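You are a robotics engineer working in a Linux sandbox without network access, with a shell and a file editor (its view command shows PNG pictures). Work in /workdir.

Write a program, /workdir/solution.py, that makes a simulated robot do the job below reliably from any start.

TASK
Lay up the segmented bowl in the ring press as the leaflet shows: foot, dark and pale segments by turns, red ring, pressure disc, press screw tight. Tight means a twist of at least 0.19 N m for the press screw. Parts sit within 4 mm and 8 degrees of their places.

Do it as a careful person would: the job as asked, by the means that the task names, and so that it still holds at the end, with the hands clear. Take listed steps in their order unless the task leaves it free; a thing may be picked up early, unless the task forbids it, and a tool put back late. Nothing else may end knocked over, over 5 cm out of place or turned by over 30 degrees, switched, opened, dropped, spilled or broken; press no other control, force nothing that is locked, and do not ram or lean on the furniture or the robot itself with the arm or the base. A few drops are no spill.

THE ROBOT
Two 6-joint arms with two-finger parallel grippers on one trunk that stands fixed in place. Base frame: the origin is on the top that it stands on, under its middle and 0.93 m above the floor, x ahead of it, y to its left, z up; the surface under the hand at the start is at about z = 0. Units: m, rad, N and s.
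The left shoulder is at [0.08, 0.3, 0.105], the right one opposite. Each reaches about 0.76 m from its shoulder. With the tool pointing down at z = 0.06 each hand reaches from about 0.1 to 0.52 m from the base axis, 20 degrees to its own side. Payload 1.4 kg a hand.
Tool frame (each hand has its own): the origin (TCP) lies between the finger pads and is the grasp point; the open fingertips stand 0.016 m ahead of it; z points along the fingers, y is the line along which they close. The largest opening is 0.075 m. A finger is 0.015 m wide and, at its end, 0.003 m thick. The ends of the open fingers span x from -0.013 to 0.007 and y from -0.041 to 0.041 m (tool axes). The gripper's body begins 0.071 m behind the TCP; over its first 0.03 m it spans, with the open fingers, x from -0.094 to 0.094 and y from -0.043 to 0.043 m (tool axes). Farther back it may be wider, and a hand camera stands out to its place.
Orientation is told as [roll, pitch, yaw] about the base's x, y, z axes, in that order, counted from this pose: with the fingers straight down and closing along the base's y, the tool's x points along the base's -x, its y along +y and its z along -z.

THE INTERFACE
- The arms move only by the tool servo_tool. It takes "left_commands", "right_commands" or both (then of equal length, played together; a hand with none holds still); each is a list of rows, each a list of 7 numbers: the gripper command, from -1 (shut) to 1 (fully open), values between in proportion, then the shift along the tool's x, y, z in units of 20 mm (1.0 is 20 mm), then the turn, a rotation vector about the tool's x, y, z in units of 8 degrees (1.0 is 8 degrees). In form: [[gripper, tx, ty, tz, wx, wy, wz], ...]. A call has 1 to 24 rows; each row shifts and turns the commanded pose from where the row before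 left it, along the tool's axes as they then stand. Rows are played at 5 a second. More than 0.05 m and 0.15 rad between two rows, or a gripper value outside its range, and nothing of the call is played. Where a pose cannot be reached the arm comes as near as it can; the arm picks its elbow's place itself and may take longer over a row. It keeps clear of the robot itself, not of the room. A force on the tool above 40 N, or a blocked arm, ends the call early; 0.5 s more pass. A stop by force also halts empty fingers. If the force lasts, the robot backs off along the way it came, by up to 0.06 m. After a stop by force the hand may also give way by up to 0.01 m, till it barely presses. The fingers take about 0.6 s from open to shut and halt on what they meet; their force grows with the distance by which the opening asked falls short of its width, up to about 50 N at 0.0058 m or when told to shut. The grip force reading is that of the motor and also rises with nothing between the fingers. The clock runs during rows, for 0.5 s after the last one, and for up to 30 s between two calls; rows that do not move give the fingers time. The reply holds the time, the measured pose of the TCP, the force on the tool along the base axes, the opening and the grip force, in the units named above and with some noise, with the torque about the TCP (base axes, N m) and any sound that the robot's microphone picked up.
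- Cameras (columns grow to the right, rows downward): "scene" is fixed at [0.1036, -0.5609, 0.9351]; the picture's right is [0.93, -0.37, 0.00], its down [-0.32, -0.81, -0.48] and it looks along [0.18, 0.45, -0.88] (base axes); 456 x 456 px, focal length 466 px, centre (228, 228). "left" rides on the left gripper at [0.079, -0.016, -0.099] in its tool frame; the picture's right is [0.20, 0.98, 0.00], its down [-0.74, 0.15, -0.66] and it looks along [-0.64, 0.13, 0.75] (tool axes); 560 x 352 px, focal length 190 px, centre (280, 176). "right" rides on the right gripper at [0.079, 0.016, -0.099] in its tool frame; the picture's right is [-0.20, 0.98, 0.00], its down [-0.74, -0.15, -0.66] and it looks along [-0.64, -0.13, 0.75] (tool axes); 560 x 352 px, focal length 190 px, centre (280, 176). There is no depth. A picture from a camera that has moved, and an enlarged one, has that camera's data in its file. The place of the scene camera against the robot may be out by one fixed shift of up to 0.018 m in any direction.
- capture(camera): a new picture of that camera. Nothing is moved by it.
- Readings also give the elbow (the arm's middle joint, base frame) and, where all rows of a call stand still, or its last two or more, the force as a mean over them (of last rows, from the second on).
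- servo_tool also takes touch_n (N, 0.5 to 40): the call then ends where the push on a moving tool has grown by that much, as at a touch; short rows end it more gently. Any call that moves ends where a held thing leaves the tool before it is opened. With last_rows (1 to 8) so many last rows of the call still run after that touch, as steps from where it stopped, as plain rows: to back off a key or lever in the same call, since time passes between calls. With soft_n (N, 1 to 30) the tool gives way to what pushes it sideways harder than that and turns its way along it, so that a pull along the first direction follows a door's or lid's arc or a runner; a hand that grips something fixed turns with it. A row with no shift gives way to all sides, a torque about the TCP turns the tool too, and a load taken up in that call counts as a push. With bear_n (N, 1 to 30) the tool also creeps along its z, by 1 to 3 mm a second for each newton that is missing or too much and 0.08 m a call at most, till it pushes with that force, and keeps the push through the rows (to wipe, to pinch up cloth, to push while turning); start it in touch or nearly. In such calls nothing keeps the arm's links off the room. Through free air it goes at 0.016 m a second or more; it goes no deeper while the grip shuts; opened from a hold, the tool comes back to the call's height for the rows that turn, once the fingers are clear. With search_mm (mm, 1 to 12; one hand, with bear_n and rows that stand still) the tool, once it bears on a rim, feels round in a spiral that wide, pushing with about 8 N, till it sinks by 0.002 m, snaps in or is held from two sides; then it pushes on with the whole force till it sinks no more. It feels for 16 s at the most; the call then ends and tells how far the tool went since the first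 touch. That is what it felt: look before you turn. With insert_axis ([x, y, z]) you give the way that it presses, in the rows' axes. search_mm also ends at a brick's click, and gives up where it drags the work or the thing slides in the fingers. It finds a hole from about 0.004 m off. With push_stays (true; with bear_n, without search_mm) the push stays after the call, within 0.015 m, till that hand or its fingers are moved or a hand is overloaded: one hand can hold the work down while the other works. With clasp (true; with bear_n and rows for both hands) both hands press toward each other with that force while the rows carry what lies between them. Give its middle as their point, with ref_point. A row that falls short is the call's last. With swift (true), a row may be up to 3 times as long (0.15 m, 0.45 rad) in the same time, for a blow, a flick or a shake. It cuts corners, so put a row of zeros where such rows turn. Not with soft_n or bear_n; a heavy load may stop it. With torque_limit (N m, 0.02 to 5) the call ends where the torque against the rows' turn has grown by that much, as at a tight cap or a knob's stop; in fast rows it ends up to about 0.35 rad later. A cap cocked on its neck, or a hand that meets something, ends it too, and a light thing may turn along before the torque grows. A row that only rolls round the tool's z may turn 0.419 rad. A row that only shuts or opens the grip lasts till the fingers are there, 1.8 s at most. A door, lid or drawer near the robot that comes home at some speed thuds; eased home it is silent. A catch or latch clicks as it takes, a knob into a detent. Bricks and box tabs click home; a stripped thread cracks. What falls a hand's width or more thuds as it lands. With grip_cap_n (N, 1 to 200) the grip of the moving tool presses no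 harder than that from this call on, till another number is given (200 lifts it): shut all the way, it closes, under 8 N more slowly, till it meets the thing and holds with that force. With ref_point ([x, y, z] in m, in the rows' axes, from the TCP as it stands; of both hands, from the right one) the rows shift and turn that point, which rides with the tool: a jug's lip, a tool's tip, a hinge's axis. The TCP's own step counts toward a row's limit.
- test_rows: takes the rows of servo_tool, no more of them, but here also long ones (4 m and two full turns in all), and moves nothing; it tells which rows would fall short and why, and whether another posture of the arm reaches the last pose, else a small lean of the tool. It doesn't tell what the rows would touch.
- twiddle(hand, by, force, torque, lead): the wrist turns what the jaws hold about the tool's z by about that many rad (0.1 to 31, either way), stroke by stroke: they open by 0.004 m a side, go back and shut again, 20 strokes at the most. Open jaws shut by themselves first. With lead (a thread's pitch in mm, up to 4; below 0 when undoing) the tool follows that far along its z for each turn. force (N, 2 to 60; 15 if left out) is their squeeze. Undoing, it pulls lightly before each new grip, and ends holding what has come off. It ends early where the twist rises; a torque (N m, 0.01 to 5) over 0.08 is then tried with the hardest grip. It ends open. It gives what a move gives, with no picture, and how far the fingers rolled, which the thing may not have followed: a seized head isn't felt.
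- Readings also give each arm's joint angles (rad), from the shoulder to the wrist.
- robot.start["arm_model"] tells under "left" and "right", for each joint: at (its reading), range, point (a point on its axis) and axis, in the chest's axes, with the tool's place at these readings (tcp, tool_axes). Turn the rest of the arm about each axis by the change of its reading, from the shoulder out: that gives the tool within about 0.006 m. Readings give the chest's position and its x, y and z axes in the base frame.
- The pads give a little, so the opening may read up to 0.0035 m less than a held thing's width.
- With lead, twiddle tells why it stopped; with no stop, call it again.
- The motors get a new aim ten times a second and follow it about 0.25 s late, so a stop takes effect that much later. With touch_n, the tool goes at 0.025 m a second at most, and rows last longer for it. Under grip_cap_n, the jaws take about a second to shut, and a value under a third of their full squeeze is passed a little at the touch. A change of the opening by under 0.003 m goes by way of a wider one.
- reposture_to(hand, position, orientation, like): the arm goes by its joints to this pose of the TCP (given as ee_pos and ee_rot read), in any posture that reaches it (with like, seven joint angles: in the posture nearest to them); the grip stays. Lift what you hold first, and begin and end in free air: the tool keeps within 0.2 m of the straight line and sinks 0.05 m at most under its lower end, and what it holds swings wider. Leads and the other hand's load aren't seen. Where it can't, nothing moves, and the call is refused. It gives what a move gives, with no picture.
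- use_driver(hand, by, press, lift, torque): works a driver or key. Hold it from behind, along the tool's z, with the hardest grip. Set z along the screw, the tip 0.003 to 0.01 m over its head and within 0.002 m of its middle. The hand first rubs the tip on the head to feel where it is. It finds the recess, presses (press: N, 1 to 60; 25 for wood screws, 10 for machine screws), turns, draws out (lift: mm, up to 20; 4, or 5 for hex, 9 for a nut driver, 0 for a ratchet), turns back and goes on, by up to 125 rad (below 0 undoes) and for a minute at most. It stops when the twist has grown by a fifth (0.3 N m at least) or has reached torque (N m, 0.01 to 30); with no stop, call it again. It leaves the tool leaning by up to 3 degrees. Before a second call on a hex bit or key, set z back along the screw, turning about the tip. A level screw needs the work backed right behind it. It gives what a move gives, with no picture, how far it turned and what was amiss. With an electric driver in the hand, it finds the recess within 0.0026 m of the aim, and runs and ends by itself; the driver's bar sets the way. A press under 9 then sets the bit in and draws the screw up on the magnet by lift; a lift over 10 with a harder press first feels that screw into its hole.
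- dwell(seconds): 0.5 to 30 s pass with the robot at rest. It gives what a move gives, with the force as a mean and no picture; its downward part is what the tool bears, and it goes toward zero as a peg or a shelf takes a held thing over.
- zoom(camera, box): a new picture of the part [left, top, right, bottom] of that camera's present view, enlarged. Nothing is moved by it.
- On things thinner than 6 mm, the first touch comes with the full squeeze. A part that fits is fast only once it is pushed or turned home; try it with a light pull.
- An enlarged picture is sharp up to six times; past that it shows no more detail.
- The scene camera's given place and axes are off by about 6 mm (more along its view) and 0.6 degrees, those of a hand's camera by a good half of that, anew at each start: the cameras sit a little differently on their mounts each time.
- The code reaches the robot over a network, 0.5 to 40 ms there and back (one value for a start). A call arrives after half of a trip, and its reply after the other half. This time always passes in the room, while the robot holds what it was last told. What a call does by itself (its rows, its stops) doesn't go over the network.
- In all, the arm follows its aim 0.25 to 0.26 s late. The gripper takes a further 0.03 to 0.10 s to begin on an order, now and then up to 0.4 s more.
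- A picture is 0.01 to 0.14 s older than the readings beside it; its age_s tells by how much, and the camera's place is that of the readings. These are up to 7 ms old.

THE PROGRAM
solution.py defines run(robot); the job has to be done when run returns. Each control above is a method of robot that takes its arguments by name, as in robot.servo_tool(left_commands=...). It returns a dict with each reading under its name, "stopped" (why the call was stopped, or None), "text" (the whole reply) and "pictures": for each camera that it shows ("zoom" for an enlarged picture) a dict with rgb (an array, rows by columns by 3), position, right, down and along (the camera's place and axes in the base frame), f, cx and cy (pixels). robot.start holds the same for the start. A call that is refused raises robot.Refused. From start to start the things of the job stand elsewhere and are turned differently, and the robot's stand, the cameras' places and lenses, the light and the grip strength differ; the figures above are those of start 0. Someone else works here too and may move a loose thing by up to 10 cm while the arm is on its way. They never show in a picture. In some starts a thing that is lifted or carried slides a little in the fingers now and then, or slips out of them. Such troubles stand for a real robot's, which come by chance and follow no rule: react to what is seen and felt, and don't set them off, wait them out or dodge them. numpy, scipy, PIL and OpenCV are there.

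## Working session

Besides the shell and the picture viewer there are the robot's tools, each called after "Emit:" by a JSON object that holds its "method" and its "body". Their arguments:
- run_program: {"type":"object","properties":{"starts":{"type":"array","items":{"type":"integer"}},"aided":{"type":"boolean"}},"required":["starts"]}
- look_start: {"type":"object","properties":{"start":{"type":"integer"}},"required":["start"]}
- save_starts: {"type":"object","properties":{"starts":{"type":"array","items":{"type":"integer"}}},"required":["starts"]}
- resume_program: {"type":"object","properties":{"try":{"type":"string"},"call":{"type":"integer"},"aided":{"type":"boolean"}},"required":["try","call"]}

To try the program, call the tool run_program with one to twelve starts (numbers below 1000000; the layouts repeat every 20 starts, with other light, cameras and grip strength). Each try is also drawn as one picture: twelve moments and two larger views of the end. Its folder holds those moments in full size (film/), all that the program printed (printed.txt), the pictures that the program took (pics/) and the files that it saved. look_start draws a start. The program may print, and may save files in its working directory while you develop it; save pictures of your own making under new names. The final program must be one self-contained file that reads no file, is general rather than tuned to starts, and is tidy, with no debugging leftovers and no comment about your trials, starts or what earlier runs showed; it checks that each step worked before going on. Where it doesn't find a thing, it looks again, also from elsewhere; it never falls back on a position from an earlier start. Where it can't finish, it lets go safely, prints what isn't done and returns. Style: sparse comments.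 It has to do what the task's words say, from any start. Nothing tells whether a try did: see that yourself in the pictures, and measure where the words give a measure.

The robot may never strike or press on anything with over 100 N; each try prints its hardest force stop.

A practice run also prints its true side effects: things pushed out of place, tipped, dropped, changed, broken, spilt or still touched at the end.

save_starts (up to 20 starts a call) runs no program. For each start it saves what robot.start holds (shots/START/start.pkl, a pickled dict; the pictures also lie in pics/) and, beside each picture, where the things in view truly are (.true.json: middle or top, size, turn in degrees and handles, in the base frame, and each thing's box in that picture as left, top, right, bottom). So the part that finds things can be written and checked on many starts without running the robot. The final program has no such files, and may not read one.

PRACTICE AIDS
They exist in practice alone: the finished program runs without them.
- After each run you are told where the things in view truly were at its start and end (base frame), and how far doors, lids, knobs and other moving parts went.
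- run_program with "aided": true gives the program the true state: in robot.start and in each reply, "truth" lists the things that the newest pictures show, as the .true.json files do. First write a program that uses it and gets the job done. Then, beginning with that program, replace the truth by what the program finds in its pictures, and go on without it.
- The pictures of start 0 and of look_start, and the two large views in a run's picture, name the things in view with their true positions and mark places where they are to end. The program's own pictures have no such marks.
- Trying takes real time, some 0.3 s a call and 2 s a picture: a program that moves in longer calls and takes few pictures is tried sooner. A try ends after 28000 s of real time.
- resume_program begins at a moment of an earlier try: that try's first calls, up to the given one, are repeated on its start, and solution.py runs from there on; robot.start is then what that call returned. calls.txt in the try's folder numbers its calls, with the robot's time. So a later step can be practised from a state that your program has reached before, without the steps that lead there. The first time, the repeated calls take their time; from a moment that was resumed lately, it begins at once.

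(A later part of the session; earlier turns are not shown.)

```bash
cd /workdir && cat src/g_job.py
```

```text
# ---------------------------------------------------------------- the job

WAY_IN = {WALNUT: 0.0055, MAPLE: 0.0055, RED: 0.008}
# A segment is laid this far ahead of its place, since the next ones tend to nudge it back.
LEEWAY = 0.0007
HUB_TOP = 2 * COURSE + PLATE + HUB
HUB_ZONE = slab(ngon(0.03, 8), HUB_TOP - HUB, HUB_TOP)
SHAFT = SCREW_TIP - SCREW_NECK
# The twist that the screw is drawn up to: well over the 0.19 N m asked for, as the reading includes friction.
TIGHT = 0.5


class Place:
    """Where a part belongs, in the press's frame."""

    def __init__(self, name, kind, layer, T):
        self.name, self.kind, self.layer, self.T = name, kind, layer, T
        self.part = self.doubted = None
        self.redone = 0


def ring_place(kind, layer, angle, apothem):
    T = turn(z=(angle - 90) * DEG) @ shift(0, apothem, (layer - 0.5) * COURSE)
    return Place(f"{kind.name} segment at {angle} degrees", kind, layer, T)


def lay_up():
    order = (4, 5, 6, 7, 0, 1, 2, 3)
    return [Place("foot", FOOT, 0, shift(z=FOOT_THICK / 2)),
            *(ring_place(MAPLE if i % 2 else WALNUT, 1, 45 * i, 0.0455) for i in order),
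            *(ring_place(RED, 2, 45 * i + 22.5, 0.058) for i in order),
            Place("pressure disc", DISC, 3, shift(z=HUB_TOP - HUB / 2)),
            Place("press screw", SCREW, 4, shift(z=HUB_TOP + SCREW_NECK))]


class Job:
    def __init__(self, robot):
        self.robot = robot
        self.arms = [Arm(robot, "left"), Arm(robot, "right")]
        self.scene = Scene()
        self.planner = Planner(self.scene, self.arms)
        self.places = lay_up()
        self.outlooks = [(arm, q) for arm in self.arms for q in self.high_postures(arm)]
        self.tight = False

    # ------------------------------------------------------------ getting about

    @staticmethod
    def posture(arm, swing, reach, height, roll):
        way = rot(UP * swing)
        T = pose((*(arm.chain.base + way[:, 0] * reach)[:2], height), way @ rot(UP * roll) @ TOOL_DOWN)
        T, lean = arm.eased(T, 5 * DEG)
        return arm.inverse(T) if lean < 35 * DEG else None

    def high_postures(self, arm):
        grid = itertools.product(range(-80, 51, 16), (0.2, 0.28, 0.36), (-105, -55, 0, 55, 105))
        postures = [self.posture(arm, arm.sign * swing * DEG, reach, 0.18, roll * DEG) for swing, reach, roll in grid]
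        return [q for q in postures if q is not None and lowest(hand_bulk(75), arm.forward(q)) > 0.15]

    def park(self, arm):
        fixed = self.planner.obstacles(self.scene.parts)
        for swing in (18, 0, -12):
            q = self.posture(arm, arm.sign * swing * DEG, 0.2, 0.19, 0)
            if clearance(hand_bulk(75), arm.forward(q), fixed) > 0.015:
                break
        if abs(arm.q - q).max() > 12 * DEG:
            arm.swing(self.planner.route(arm, q))

    def travel(self, arm, q):
        for other in self.arms:
            if other is not arm:
                self.park(other)
        arm.local = np.eye(4)
        arm.swing(self.planner.route(arm, q))

    def travel_over(self, arm, T, height):
        arm.local = np.eye(4)
        over, lean = arm.over(T, height)
        if lean > 1:
            raise Trouble("out of reach")
        self.travel(arm, arm.inverse(over))

    def rise(self, arm, height, step=0.01):
        start = arm.tool
        if norm(start[:2, 3] - arm.chain.base[:2]) < 0.16 and height > 0.02:
            arm.line(arm.over(start, 0.02)[0], step)
        arm.line(arm.over(start, height)[0], step)

    # ------------------------------------------------------------ looking

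    def in_sight(self, arm, q, points):
        """How well the camera would see each of the points from a posture, from 0 to 1."""
        tool = arm.forward(q)
        camera = tool @ arm.mount
        local = apply(inv(camera), points)
        far = np.linalg.norm(local, axis=1)
        seen = (abs(local[:, 0]) < 1.25 * local[:, 2]) & (abs(local[:, 1]) < 0.75 * local[:, 2])
        seen &= camera[2, 3] - points[:, 2] > 0.5 * far
        seen[seen] = ~hand_shape(75).hides(arm.mount[:3, 3], apply(inv(tool), points[seen]), 0.008)
        return seen * np.clip((0.55 - far) / 0.25, 0, 1)

    def usable_outlooks(self):
        fixed = self.planner.obstacles(self.scene.parts)
        return [(arm, q) for arm, q in self.outlooks if clearance(hand_bulk(75), arm.forward(q), fixed) > 0.015]

    def explore(self, points, wish, tries):
        """Goes from outlook to outlook, each time to where most of the wished-for points show."""
        outlooks = self.usable_outlooks()
        sight = np.array([self.in_sight(arm, q, points) for arm, q in outlooks])
        for _ in range(tries):
            effort = np.array([1 + 0.25 * abs(q - arm.q).max() for arm, q in outlooks])
            best = np.argmax(sight @ wish / effort)
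            wish = wish * (1 - 0.9 * sight[best])
            sight[best] = 0
            arm, q = outlooks[best]
            self.travel(arm, q)
            yield arm

    def find_press(self):
        points = box((0.3, 0.4), np.arange(-0.3, 0.31, 0.05), (PRESS_TOP,))
        for arm in self.explore(points, np.exp(-(points[:, 1] / 0.2) ** 2), 12):
            view = arm.look()
            arm.find_fingers(view)
            if self.scene.sight_press(arm, view):
                return
        raise Trouble("the press is not to be found")

    def calibrate(self, arm):
        """Looks at the press from postures that differ as much as they can."""
        rim = apply(self.scene.press, slab(ngon(0.07, 8), 0, 0.01))
        postures = [q for other, q in self.usable_outlooks() if other is arm]
        sight = np.array([self.in_sight(arm, q, rim).mean() for q in postures])
        for _ in range(9):
            if len(arm.sightings) >= 5 and len(arm.mounts) >= 3:
                return
            new = [min((norm((q - old) * (2, 2, 2, 2, 2, 0.6)) for old, *_ in arm.sightings), default=1) for q in postures]
            best = np.argmax(sight * np.minimum(new, 1.5))
            sight[best] = 0
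            self.travel(arm, postures[best])
            arm.find_fingers(arm.look())
            self.scene.sight_press(arm, arm.look(apply(self.scene.press, PRESS.corners), 2.5))
        if len(arm.sightings) < 3:
            raise Trouble(f"the {arm.side} hand cannot make out the press")

    def settle_frame(self):
        """Puts the press where the two arms, taken together, saw it."""
        named = np.array([arm.chain.base for arm in self.arms])
        found = np.array([apply(arm.stand, arm.chain.base) for arm in self.arms])
        named_across, found_across = named[0] - named[1], found[0] - found[1]
        change = turn(z=math.atan2(named_across[1], named_across[0]) - math.atan2(found_across[1], found_across[0]))
        change[:2, 3] = (named.mean(axis=0) - apply(change, found.mean(axis=0)))[:2]
        self.scene.press = change @ self.scene.press
        for arm in self.arms:
            arm.sightings = [(q, self.scene.press, seen, weight) for q, _, seen, weight in arm.sightings]
            for _ in range(3):
                arm.set_error(arm.error + arm.error_step())

    def missing(self):
        return [kind for kind in KINDS if len(self.scene.of_kind(kind)) < kind.count]

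    def survey(self, done, near=None):
        """Looks the table over until `done()`; later rounds look closer."""
        cells = self.scene.cells[::3, ::3].reshape(-1, 3)
        cells = cells[(abs(cells[:, 1] - self.scene.press[1, 3]) < 0.52) & (cells[:, 0] > 0.12) & (cells[:, 0] < 0.57)]
        wish = np.ones(len(cells)) if near is None else 0.03 + np.exp(-np.linalg.norm(cells - near, axis=1) / 0.08)
        for count, arm in enumerate(self.explore(cells, wish, 22)):
            self.scene.observe(arm.look())
            for x, y in itertools.product((-0.6, 0.6), (-0.4, 0.4)) if count >= 8 else ():
                self.scene.observe(arm.look(apply(arm.tool @ arm.mount, box((x - 0.8, x + 0.8), (y - 0.5, y + 0.5), (1,)))))
            if done():
                return True
        return False

    def look_at_hold(self, arm, landmark=False):
        """Measures how the held part sits in the fingers. Returns whether the press, if asked for, was sighted."""
        part = arm.held
        zone, sight = (HUB_ZONE, self.scene.sight_disc) if part.kind is SCREW else (PRESS.corners, self.scene.sight_press)
        points = apply(arm.tool @ arm.hold, part.kind.shape.corners)
        view = arm.look(np.vstack([points, apply(self.scene.press, zone)]) if landmark else points)
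        part.T = arm.tool @ arm.hold
        view.hand = [(hand_shape(round(arm.width * 1000)), arm.tool)]
        others = self.scene.items(part.T, [part])
        axes = arm.hold[:3, :3].T
        fit = Fit(view, part.kind.shape, part.T, spread((2, 1, 2), (1.5, 3, 1.5), axes), others, reaches=(9, 4, 3))
        if fit.score < 0.55:
            for pitch in (0, -15, 15, -30, 30):
                guess = arm.tool @ shift(z=0.008) @ turn(y=pitch * DEG) @ shift(z=-0.008) @ arm.hold
                other = Fit(view, part.kind.shape, guess, spread((5, 1, 5), (2, 8, 2), axes), others, reaches=(24, 9, 4, 3))
                fit = other if other.score > fit.score + 0.03 else fit
        note("hold", view.number, fit.score, fit.cover, millis(inv(part.T) @ fit.T), "gap", arm.gap)  # dev
        if apart(part.T, fit.T) > 0.002 or norm(rotvec(inv(part.T) @ fit.T)) > 4 * DEG: note("SLID", view.number, fit.score, millis(inv(part.T) @ fit.T))  # dev
        if fit.cover > 0.5:
            part.T, part.seen, part.score = fit.T, view, fit.score
            arm.hold = inv(arm.tool) @ part.T
        sighted = not landmark or sight(arm, view)
        record(view, self.scene)  # dev
        if fit.cover <= 0.5:
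            raise Trouble("the held part cannot be made out")
        return sighted

    # ------------------------------------------------------------ taking and setting down

    def approach(self, move):
        """Brings the open hand over the part, following the part if it has been moved."""
        arm, part, grip = move.arm, move.part, move.grip
        for _ in range(4):
            if not self.planner.pick_cost(arm, part, grip) or not arm.clears_body(part.T @ grip.way_in):
                raise Trouble("the part lies otherwise than thought")
            arm.opening, before = self.planner.opening(part, part.T, grip)[0], part.T
            self.travel_over(arm, part.T @ grip.way_in, 0.045)
            view = arm.look()
            self.scene.observe(view)
            if part not in self.scene.parts or part.seen is not view:
                raise Trouble("the part is not where it was")
            if apart(before, part.T) < 0.012 and norm(rotvec(inv(before) @ part.T)) < 12 * DEG:
                return

    def pick(self, move):
        arm, part, grip = move.arm, move.part, move.grip
        part.failures += 1
        part.bad_grips.add((arm, grip))
        self.approach(move)
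        up = part.T[:3, 2] if tilt_of(part.T) < 50 * DEG else UP
        for height in (0.02, 0):
            found = self.planner.opening(part, part.T, grip)
            if not found:
                raise Trouble("no room for the fingers")
            arm.opening = found[0]
            if not height:
                arm.settle(pose(up * 0.02) @ part.T @ grip.way_in, (0.003, 0.0015, 0.005), 3)
            target = arm.eased(pose(up * height) @ part.T @ grip.way_in, 0.5 * DEG)[0]
            if arm.line(target, 0.01 if height else 0.006) or apart(arm.tool, target) > 0.007:
                note("blocked", millis(inv(target) @ arm.tool), arm.force)  # dev
                raise Trouble("the hand met something")
            view = arm.look(apply(part.T, part.kind.shape.corners * 1.3))
            fit = Fit(view, part.kind.shape, part.T, spread(2, 2), self.scene.items(part.T, [part]), reaches=(14, 5, 3))
            note("near", view.number, fit.score, fit.cover, millis(inv(part.T) @ fit.T))  # dev
            if fit.cover < 0.55:
                raise Trouble("the part is not where it was")
            part.T = fit.T
            record(view, self.scene)  # dev
        arm.settle(part.T @ grip.way_in, (0.002, 0.0012, 0.0015), 3)
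        note("grasp off", millis(inv(part.T @ grip.way_in) @ arm.tool))  # dev
        arm.grip(0)
        if not grip.width - 0.008 < arm.gap < grip.width + 0.003:
            note("gap", arm.gap, grip.width)  # dev
            arm.grip(found[0])
            raise Trouble("the grip is not as wide as the part")
        arm.held, arm.hold, arm.width, arm.way, arm.origin = part, inv(grip.G), arm.gap + 0.001, grip, part.T
        part.bad_grips.clear()
        self.rise(arm, part.lift, 0.008)
        self.check_grip(arm)
        self.look_at_hold(arm)
        note("in hand", millis(grip.G @ arm.hold))  # dev

    @staticmethod
    def check_grip(arm):
        if arm.has_lost_hold:
            raise Trouble("the part has slipped out")

    def carry(self, arm, T, step=0.008, **options):
        """Moves the held part in a straight line to T."""
        stopped = arm.line(arm.eased(T @ inv(arm.hold), 0.5 * DEG)[0], step, **options)
        self.check_grip(arm)
        arm.held.T = arm.tool @ arm.hold
        return stopped

    def release(self, arm, opening):
        arm.let_go(opening)
        if abs(arm.tool[2, 1]) > 0.5:
            arm.line(arm.eased(arm.tool @ shift(z=-0.03), 0.5 * DEG)[0], 0.005)
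        self.rise(arm, 0.03, 0.006)

    def set_down(self, arm, T):
        """Sets the held part down on the mat."""
        part = arm.held
        self.travel_over(arm, T @ inv(arm.hold), 0.04)
        self.check_grip(arm)
        with contextlib.suppress(Trouble):
            self.look_at_hold(arm)
        self.scene.observe(arm.look(), part)
        if T is not arm.origin and clearance(part.kind.shape, T, self.scene.items(T, [part])) < 0.002:
            raise Trouble("the place is not free")
        self.carry(arm, shift(z=0.005) @ T)
        self.carry(arm, shift(z=-0.002) @ T, 0.003, learn=0)
        note("set down", millis(inv(T) @ part.T))  # dev
        self.release(arm, arm.width + 0.01)
        self.scene.observe(arm.look())
        part.failures = max(0, part.failures - 1)

    # ------------------------------------------------------------ laying up

    def goals(self, place):
        T = self.scene.press @ place.T
        return [T @ turn(z=angle) for angle in np.arange(0, 2 * math.pi - 1e-6, place.kind.period)]

    def steer(self, arm, target, within, rounds=2, **options):
        """Brings the held part to a pose, by sight, to within the given distances along its own axes."""
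        for _ in range(rounds):
            self.look_at_hold(arm, True)
            note("steer", millis(inv(target) @ arm.held.T))  # dev
            for tries in range(5):
                miss = twist_of(inv(target) @ arm.held.T)
                if (abs(miss[:3]) < within).all() and norm(miss[3:]) < 1.5 * DEG:
                    break
                self.carry(arm, target, 0.004, **options)
< truncated lines 307-382 >
...far the part in a place is off (shift and turn), or None if the picture does not show that."""
        part, others = place.part, self.scene.items(but=[place.part])
        goal = min(self.goals(place), key=lambda T: norm(rotvec(inv(T) @ part.T)))
        level = pose((*part.T[:2, 3], goal[2, 3]), rot(UP * yaw_of(part.T)))
        fit = Fit(view, part.kind.shape, level, spread((1.5, 1.5, 0.3), (0.4, 0.4, 2)), others, reaches=(7, 4, 3))
        if fit.count > 24 and fit.score < 0.7:
            free = Fit(view, part.kind.shape, part.T, spread(2, 3), others, reaches=(9, 4, 3))
            if free.score > max(fit.score + 0.15, 0.55) and free.T[2, 3] > goal[2, 3]:
                fit = free
        if fit.count <= 24 or fit.cover <= 0.6:
            return None
        part.take(fit, view)
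        miss = twist_of(inv(goal) @ part.T)
        if part.kind is DISC:
            miss[5] = 0
        note("   laid", view.number, place.name, fit.score, fit.count, miss[:3] * 1000, miss[3:] / DEG)  # dev
        return miss

    def inspect(self, arm):
        """Measures the parts that have been laid. Returns how far they are off, by place."""
        view = arm.look(apply(self.scene.press, PRESS.corners))
        misses = {}
        if self.scene.sight_press(arm, view):
            filled = [place for place in self.places if place.part and place.kind is not SCREW]
            misses = {place: self.measure(view, place) for place in filled if place.layer >= filled[-1].layer - 1}
        record(view, self.scene)  # dev
        return {place: miss for place, miss in misses.items() if miss is not None}

    def audit(self):
        """Looks the top layer over from several sides. Parts that are not in their places count as loose again."""
        filled = [place for place in self.places if place.part]
        misses = {place: [] for place in filled if place.layer == filled[-1].layer < 4}

        def share(place):
            """The part's error as a share of what is allowed."""
            miss = np.mean(misses[place], axis=0) if misses[place] else np.ones(6)
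            return max(norm(miss[:3]) / 0.004, norm(miss[3:]) / (8 * DEG))

        points = np.array([place.part.T[:3, 3] for place in misses])
        for arm in self.explore(points, np.ones(len(points)), 5) if misses else ():
            for place, miss in self.inspect(arm).items():
                misses.get(place, []).append(miss)
            self.scene.observe(arm.look())
            if all(share(place) < min(0.75, 0.45 + 0.1 * len(misses[place])) for place in misses):
                return
        for place in misses:
            if share(place) > 0.75 + 0.07 * place.redone:
                note("LOOSENED", place.name, share(place))  # dev
                place.doubted, place.part = place.part, None
                place.doubted.goal, place.doubted.score = None, 0.0
                place.redone += 1

    # ------------------------------------------------------------ the press screw

    def feel_down(self, arm, hole, depth, enough):
        """Lowers the held screw's tip into a hole, trying nearer and farther if it lands on the rim."""
        along = unit(np.r_[(hole - arm.tool @ arm.mount)[:2, 3], 0])
        for offset in (-0.0003, -0.0022, 0.0016, -0.004, 0.0034):
            over = pose(along * offset) @ hole @ shift(z=SCREW_TIP)
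            self.carry(arm, shift(z=0.004) @ over, 0.006)
            self.steer(arm, shift(z=0.004) @ over, (0.0007, 0.0007, 0.002))
            self.carry(arm, shift(z=-depth) @ over, 0.003, learn=0)
            self.look_at_hold(arm, True)
            note("tip", millis(inv(hole) @ arm.held.T @ shift(z=-SCREW_TIP)))  # dev
            if arm.held.T[2, 3] < over[2, 3] - enough:
                return
            self.carry(arm, shift(z=0.005) @ arm.held.T, 0.003)
        raise Trouble("the screw does not go in")

    def insert(self, arm, place):
        """Leads the screw through the hub until its tip stands on the thread of the bush."""
        screw, disc = arm.held, self.places[-2].part
        upright = self.over_place(arm, place, (0, 0, SHAFT + 0.005))[:3, :3]
        self.feel_down(arm, pose(apply(disc.T, HUB / 2 * UP), upright), 0.007, 0.004)
        self.feel_down(arm, pose(apply(self.scene.press, (BUSH + 0.003) * UP), upright), 0.007, 0.0)
        screw.goal, place.part = place, screw

    def swivel(self, arm, angle, sink=0.0, step=7 * DEG, **options):
        """Turns the hand about the axis of the press."""
        axis, start = self.scene.press, arm.tool
        count = math.ceil(abs(angle) / step + 1e-6)
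        path = [arm.inverse(shift(z=-sink) @ axis @ turn(z=angle * (i + 1) / count) @ inv(axis) @ start) for i in range(count)]
        if min(arm.chain.margin(q) for q in path) < 0:
            raise Trouble("out of reach")
        return arm.follow(path, 0, **options)

    def knob_grips(self, arm):
        """Tool poses on the knob that the arm can take, by the angle from its own heading."""
        out = self.scene.press[:2, 3] - arm.chain.base[:2]
        knob = pose(apply(self.scene.press, (0, 0, 0)), rot(UP * math.atan2(out[1], out[0])))
        knob[2, 3] = self.places[-1].part.T[2, 3]
        return lambda angle: knob @ knob_grip(angle, 40 * DEG), yaw_of(knob)

    def look_at_screw(self, arm):
        screw = self.places[-1].part
        view = arm.look(np.vstack([apply(screw.T, SCREW.body.corners), apply(self.scene.press, HUB_ZONE)]))
        sighted = self.scene.sight_disc(arm, view)
        fit = Fit(view, SCREW.shape, screw.T, spread((1, 1, 1.5), (0.5, 0.5, 5)), self.scene.items(screw.T, [screw]))
        note("knob", view.number, fit.score, fit.cover, millis(inv(self.scene.press) @ fit.T))  # dev
        record(view, self.scene)  # dev
        if not sighted or fit.cover < 0.45:
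            raise Trouble("the knob cannot be made out")
        screw.T = fit.T

    def take_knob(self, arm):
        """Grips the knob anew, as far round to the left as the arm can. Returns how far it can then turn it."""
        screw = self.places[-1].part
        if arm.held:
            arm.let_go(0.062)
        tool_at, heading = self.knob_grips(arm)
        angles = [angle for angle in np.arange(-58, 69, 3) * DEG if arm.margin(tool_at(angle)) > 3 * DEG]
        if len(angles) < 24:
            raise Trouble("out of reach")
        start = angles[-1] - (angles[-1] + heading - yaw_of(screw.T)) % (60 * DEG)
        if apart(arm.tool, screw.T) < 0.015:
            self.swivel(arm, wrap(heading + start - math.atan2(-arm.tool[0, 1], arm.tool[1, 1])), step=20 * DEG, swift=True)
        else:
            arm.opening = 0.062
            self.travel_over(arm, tool_at(start), 0.03)
            self.look_at_screw(arm)
            arm.line(tool_at(start), 0.008)
        self.look_at_screw(arm)
        arm.settle(self.knob_grips(arm)[0](start), (0.002, 0.0012, 0.0015), 3)
        arm.grip(0)
        if not 0.036 < arm.gap < 0.052:
            arm.grip(0.062)
            raise Trouble("the grip is not as wide as the knob")
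        arm.held, arm.hold, arm.width = screw, inv(arm.tool) @ screw.T, 0.04
        return min(start - angles[0], 123 * DEG)

    def draw_up(self, arm):
        """Turns the seated screw on in small steps until the twist is there."""
        room, start, twists = self.take_knob(arm), arm.aim, []
        while len(twists) * 4 * DEG < min(room, 40 * DEG):
            self.swivel(arm, -4 * DEG, step=2 * DEG)
            twists.append(arm.torque[2])
            if len(twists) >= 3 and np.mean(twists[-2:]) > TIGHT:
                break
        note("twists", twists)  # dev
        return len(twists) >= 3 and np.mean(twists[-2:]) > TIGHT

    def tighten(self):
        """Winds the screw down stroke by stroke, watching it sink, and draws it up tight."""
        place = self.places[-1]
        screw = place.part
        arm = next((arm for arm in self.arms if arm.held), min(self.arms, key=lambda arm: apart(pose(arm.chain.base), screw.T)))
        seat = (self.scene.press @ place.T)[2, 3]
        if arm.held:
            self.swivel(arm, -30 * DEG, 0.002, torque_limit=0.3)
        heights = []
        for _ in range(60):
            room = self.take_knob(arm)
            heights.append(screw.T[2, 3] - seat)
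            if len(heights) >= 7 and heights[-1] > 0.006 and heights[-7] - heights[-1] < 0.0008:
                screw.goal = place.part = None
                raise Trouble("the thread does not take")
            stopped = self.swivel(arm, -room, 0.003, torque_limit=0.3)
            note("stroke", room / DEG, heights[-1] * 1000, arm.torque, arm.gap)  # dev
            if stopped and self.draw_up(arm):
                self.tight = screw.T[2, 3] - seat < 0.0035
                self.release(arm, 0.065)
                if not self.tight:
                    raise Trouble("the screw binds before it bears on the disc")
                return
        raise Trouble("the screw does not come tight")

    # ------------------------------------------------------------ the whole job

    def in_press(self, part):
        return part.goal is None and part.T[2, 3] > PRESS_TOP and norm((part.T - self.scene.press)[:2, 3]) < 0.1

    def free_hands(self):
        """Gets the hands empty and clear after something went wrong. Returns where a part was lost, if one was."""
        lost = None
        for arm in self.arms:
            part = arm.held
            if part and part.goal:
                self.release(arm, arm.width + 0.02)
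            elif part and arm.has_lost_hold:
                self.scene.parts.remove(part)
                arm.held, lost = None, part
                arm.grip(arm.width + 0.006)
            if arm.held or arm.tool[2, 3] < 0.06 or apart(arm.tool, self.scene.press) < 0.12:
                in_hub = arm.held and part.kind is SCREW and self.in_press(part)
                self.rise(arm, max(0.01, PRESS_TOP + HUB_TOP + 0.115 - part.T[2, 3]) if in_hub else 0.04)
            if arm.held:
                spots = self.planner.spots(part, arm.tool[:3, 3])
                T = self.planner.any_stop(arm, part, arm.way, inv(arm.hold), spots)
                self.set_down(arm, arm.origin if T is None else T)
        return lost

    def recover(self):
        at_press = any(apart(arm.tool, self.scene.press) < 0.2 for arm in self.arms)
        lost = self.free_hands()
        if lost:
            note("LOST", lost.kind.name, millis(lost.T))  # dev
            self.survey(lambda: lost.kind not in self.missing(), lost.T[:3, 3])
        if lost or at_press:
            self.audit()

    def next_move(self, place):
        """What to do toward filling a place: clear the press, fetch a part, or make room to get at one."""
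        loose = [part for part in self.scene.parts if part.goal is None and part.kind is not BLOCK]
        strays = [part for part in loose if self.in_press(part)]
        wanted = [part for part in strays or loose if part.kind is place.kind]
        move = self.planner.plan(wanted, self.goals(place)) if wanted else None
        if move is None and strays:
            move = self.planner.aside(self.planner.picks(strays, spare=True))
        if move is None and not strays and any(part.failures > 1 for part in wanted):
            near = [part for part in loose if part not in wanted and any(apart(part.T, other.T) < 0.09 for other in wanted)]
            move = self.planner.aside(self.planner.picks(near, spare=True))
        return move, strays or wanted

    def advance(self, place):
        """Makes one move toward filling a place."""
        move, parts = self.next_move(place)
        if not parts:
            note("SEARCH", place.name)  # dev
            found = self.survey(lambda: any(part.goal is None for part in self.scene.of_kind(place.kind)))
            if not found and place.doubted:
                # It is nowhere else, so it still lies in its place.
                place.part, place.doubted.goal = place.doubted, place
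                self.scene.parts.append(place.part)
        elif move is None:
            note("NO MOVE", place.name, [millis(part.T) for part in parts])  # dev
            for part in parts:
                part.failures += 1
            for arm in self.explore(np.array([part.T[:3, 3] for part in parts]), np.ones(len(parts)), 3):
                self.scene.observe(arm.look())
        else:
            note("MOVE", self.robot.t, self.robot.count, place.name, move.arm.side, millis(move.part.T), (move.part.kind.grips + move.part.kind.spares).index(move.grip), move.cost, move.stop is not None and millis(move.stop))  # dev
            self.pick(move)
            place.doubted = None
            if move.stop is not None:
                self.set_down(move.arm, move.stop)
            elif place.kind is SCREW:
                self.insert(move.arm, place)
            else:
                self.lay(move.arm, place)
                if all(other.part for other in self.places if other.layer == place.layer):
                    self.audit()

    def prepare(self):
        for arm in self.arms:
            arm.opening = OPEN
            arm.swing([arm.q - (0, 16 * DEG, 0, 0, 0, 0)])
        self.find_press()
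        for arm in self.arms:
            self.calibrate(arm)
        self.settle_frame()
        self.survey(lambda: not self.missing())
        note("press", millis(self.scene.press), "missing", [kind.name for kind in self.missing()], len(self.scene.parts))  # dev

    def work(self):
        """Fills the places in their order and tightens the screw, with a limited number of tries for each."""
        tries, troubled = collections.Counter(), False
        while not self.tight:
            place = next((place for place in self.places if place.part is None), None)
            tries[place] += 1
            if tries[place] > (40 if place else 10):
                return
            if not troubled and not any(arm.held for arm in self.arms): checkpoint(self)  # dev
            try:
                if troubled:
                    self.recover()
                    troubled = False
                elif place:
                    self.advance(place)
                else:
                    self.tighten()
            except (Trouble, self.robot.Refused) as trouble:
                print(f"{place.name if place else 'tightening'}: {trouble}")
                note("TROUBLE", self.robot.count, trouble)  # dev
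                troubled = True

    def finish(self):
        """Leaves the hands empty and clear, and tells what is not done."""
        for _ in range(3):
            with contextlib.suppress(Trouble, self.robot.Refused):
                self.free_hands()
                for arm in self.arms:
                    self.park(arm)
                break
        undone = [place.name for place in self.places if place.part is None] + ["tightening"] * (not self.tight)
        print("Not done: " + ", ".join(undone) if undone else "The bowl is laid up and the press screw is tight.")
```

```bash
cd /workdir && sed -n 295,385p src/g_job.py
```

```text
        return [T @ turn(z=angle) for angle in np.arange(0, 2 * math.pi - 1e-6, place.kind.period)]

    def steer(self, arm, target, within, rounds=2, **options):
        """Brings the held part to a pose, by sight, to within the given distances along its own axes."""
        for _ in range(rounds):
            self.look_at_hold(arm, True)
            note("steer", millis(inv(target) @ arm.held.T))  # dev
            for tries in range(5):
                miss = twist_of(inv(target) @ arm.held.T)
                if (abs(miss[:3]) < within).all() and norm(miss[3:]) < 1.5 * DEG:
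                    break
                self.carry(arm, target, 0.004, **options)
            note("   tries", tries, millis(inv(target) @ arm.held.T))  # dev
            if tries == 0:
                return

    def over_place(self, arm, place, offset):
        """Takes the held part over its place. Returns the pose in which it is to be laid."""
        found = self.planner.best_goal(arm, arm.held, self.goals(place), inv(arm.hold), arm.width)
        if not found:
            raise Trouble("the part cannot be laid as it is held")
        self.travel_over(arm, found[0] @ pose(offset) @ inv(arm.hold), 0.015)
        self.check_grip(arm)
        if not self.look_at_hold(arm, True):
            self.rise(arm, 0.03)
            if not self.look_at_hold(arm, True):
                raise Trouble("the press cannot be made out")
        return min(self.goals(place), key=lambda T: norm(rotvec(inv(T) @ found[0])))

    def lower_foot(self, arm, goal, attempt):
        """Tilted, the near side of the foot's bore dips beside the bush and is then pushed up to it."""
        away = unit(np.r_[goal[:2, 3] - arm.chain.base[:2], 0])

        def at(out, up, tilt):
            return pose(goal[:3, 3] + away * out + UP * up, rot(np.cross(away, UP) * tilt * DEG) @ goal[:3, :3])

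        self.carry(arm, at(-0.0027, 0.008, 6))
        self.steer(arm, at(-0.0027, 0.008, 6), (0.0007, 0.0007, 0.0015))
        for stage in ((-0.0027, 0.0025, 6), (0.004, 0.0015, 6), (0.001, -0.002, 0)):
            self.carry(arm, at(*stage), 0.002, learn=0)
            note("   nest", millis(inv(at(0, 0, 0)) @ arm.held.T), away @ (arm.held.T - goal)[:3, 3] * 1000)  # dev

    def lower_segment(self, arm, goal, attempt):
        """A segment comes in from outside, above the fence or pin, so that it wedges in between its neighbours."""
        out, goal = WAY_IN[arm.held.kind], goal @ shift(-LEEWAY)
        if not attempt:
            self.carry(arm, goal @ shift(0, out, 0.030))
            self.steer(arm, goal @ shift(0, out, 0.030), (0.001, 0.0015, 0.003), 1)
        self.carry(arm, goal @ shift(0, out, 0.0095), 0.005)
        self.steer(arm, goal @ shift(0, out, 0.0095), (0.001, 0.002, 0.0015), 1)
        inward = -0.001 * attempt
        self.carry(arm, goal @ shift(0, inward, 0.0095), 0.003, learn=0)
        self.steer(arm, goal @ shift(0, inward, 0.0095), (0.001, 0.0008, 0.002), 1, learn=0)
        self.carry(arm, goal @ shift(0, inward, -0.0015), 0.003, learn=0)
        push = np.zeros(2)
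        for _ in range(3):
            miss = twist_of(inv(goal) @ arm.held.T)
            if miss[2] > 0.0025 or norm(miss[:2]) < 0.0015:
                return
            note("   slide", miss[:3] * 1000)  # dev
            push = np.clip(push - 0.8 * miss[:2], -0.005, 0.005)
            self.carry(arm, goal @ shift(*push, 0.0003), 0.002, learn=0)

    def lower_disc(self, arm, goal, attempt):
        self.carry(arm, goal @ shift(z=0.004))
        self.steer(arm, goal @ shift(z=0.004), (0.0006, 0.0006, 0.0015))
        self.carry(arm, goal @ shift(z=-0.001), 0.003, learn=0)

    def lay(self, arm, place):
        part, kind = arm.held, place.kind
        goal = self.over_place(arm, place, (0, WAY_IN.get(kind, 0.0), 0.030))
        lower = {FOOT: self.lower_foot, DISC: self.lower_disc}.get(kind, self.lower_segment)
        for attempt in range(5):
            lower(arm, goal, attempt)
            self.look_at_hold(arm, True)
            miss = twist_of(inv(goal) @ part.T)
            note("seat", millis(inv(goal) @ part.T), arm.force)  # dev
            if miss[2] < 0.0025 and norm(miss[:2]) < (0.0012 if kind is DISC else 0.0022) + 0.0002 * attempt:
                break
            self.carry(arm, shift(z=0.0095 - miss[2]) @ part.T, 0.004)
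        else:
            raise Trouble("the part does not go into its place")
        part.goal, place.part = place, part
        self.release(arm, arm.width + 0.007)
        self.inspect(arm)

    def measure(self, view, place):
        """How far the part in a place is off (shift and turn), or None if the picture does not show that."""
        part, others = place.part, self.scene.items(but=[place.part])
        goal = min(self.goals(place), key=lambda T: norm(rotvec(inv(T) @ part.T)))
        level = pose((*part.T[:2, 3], goal[2, 3]), rot(UP * yaw_of(part.T)))
```

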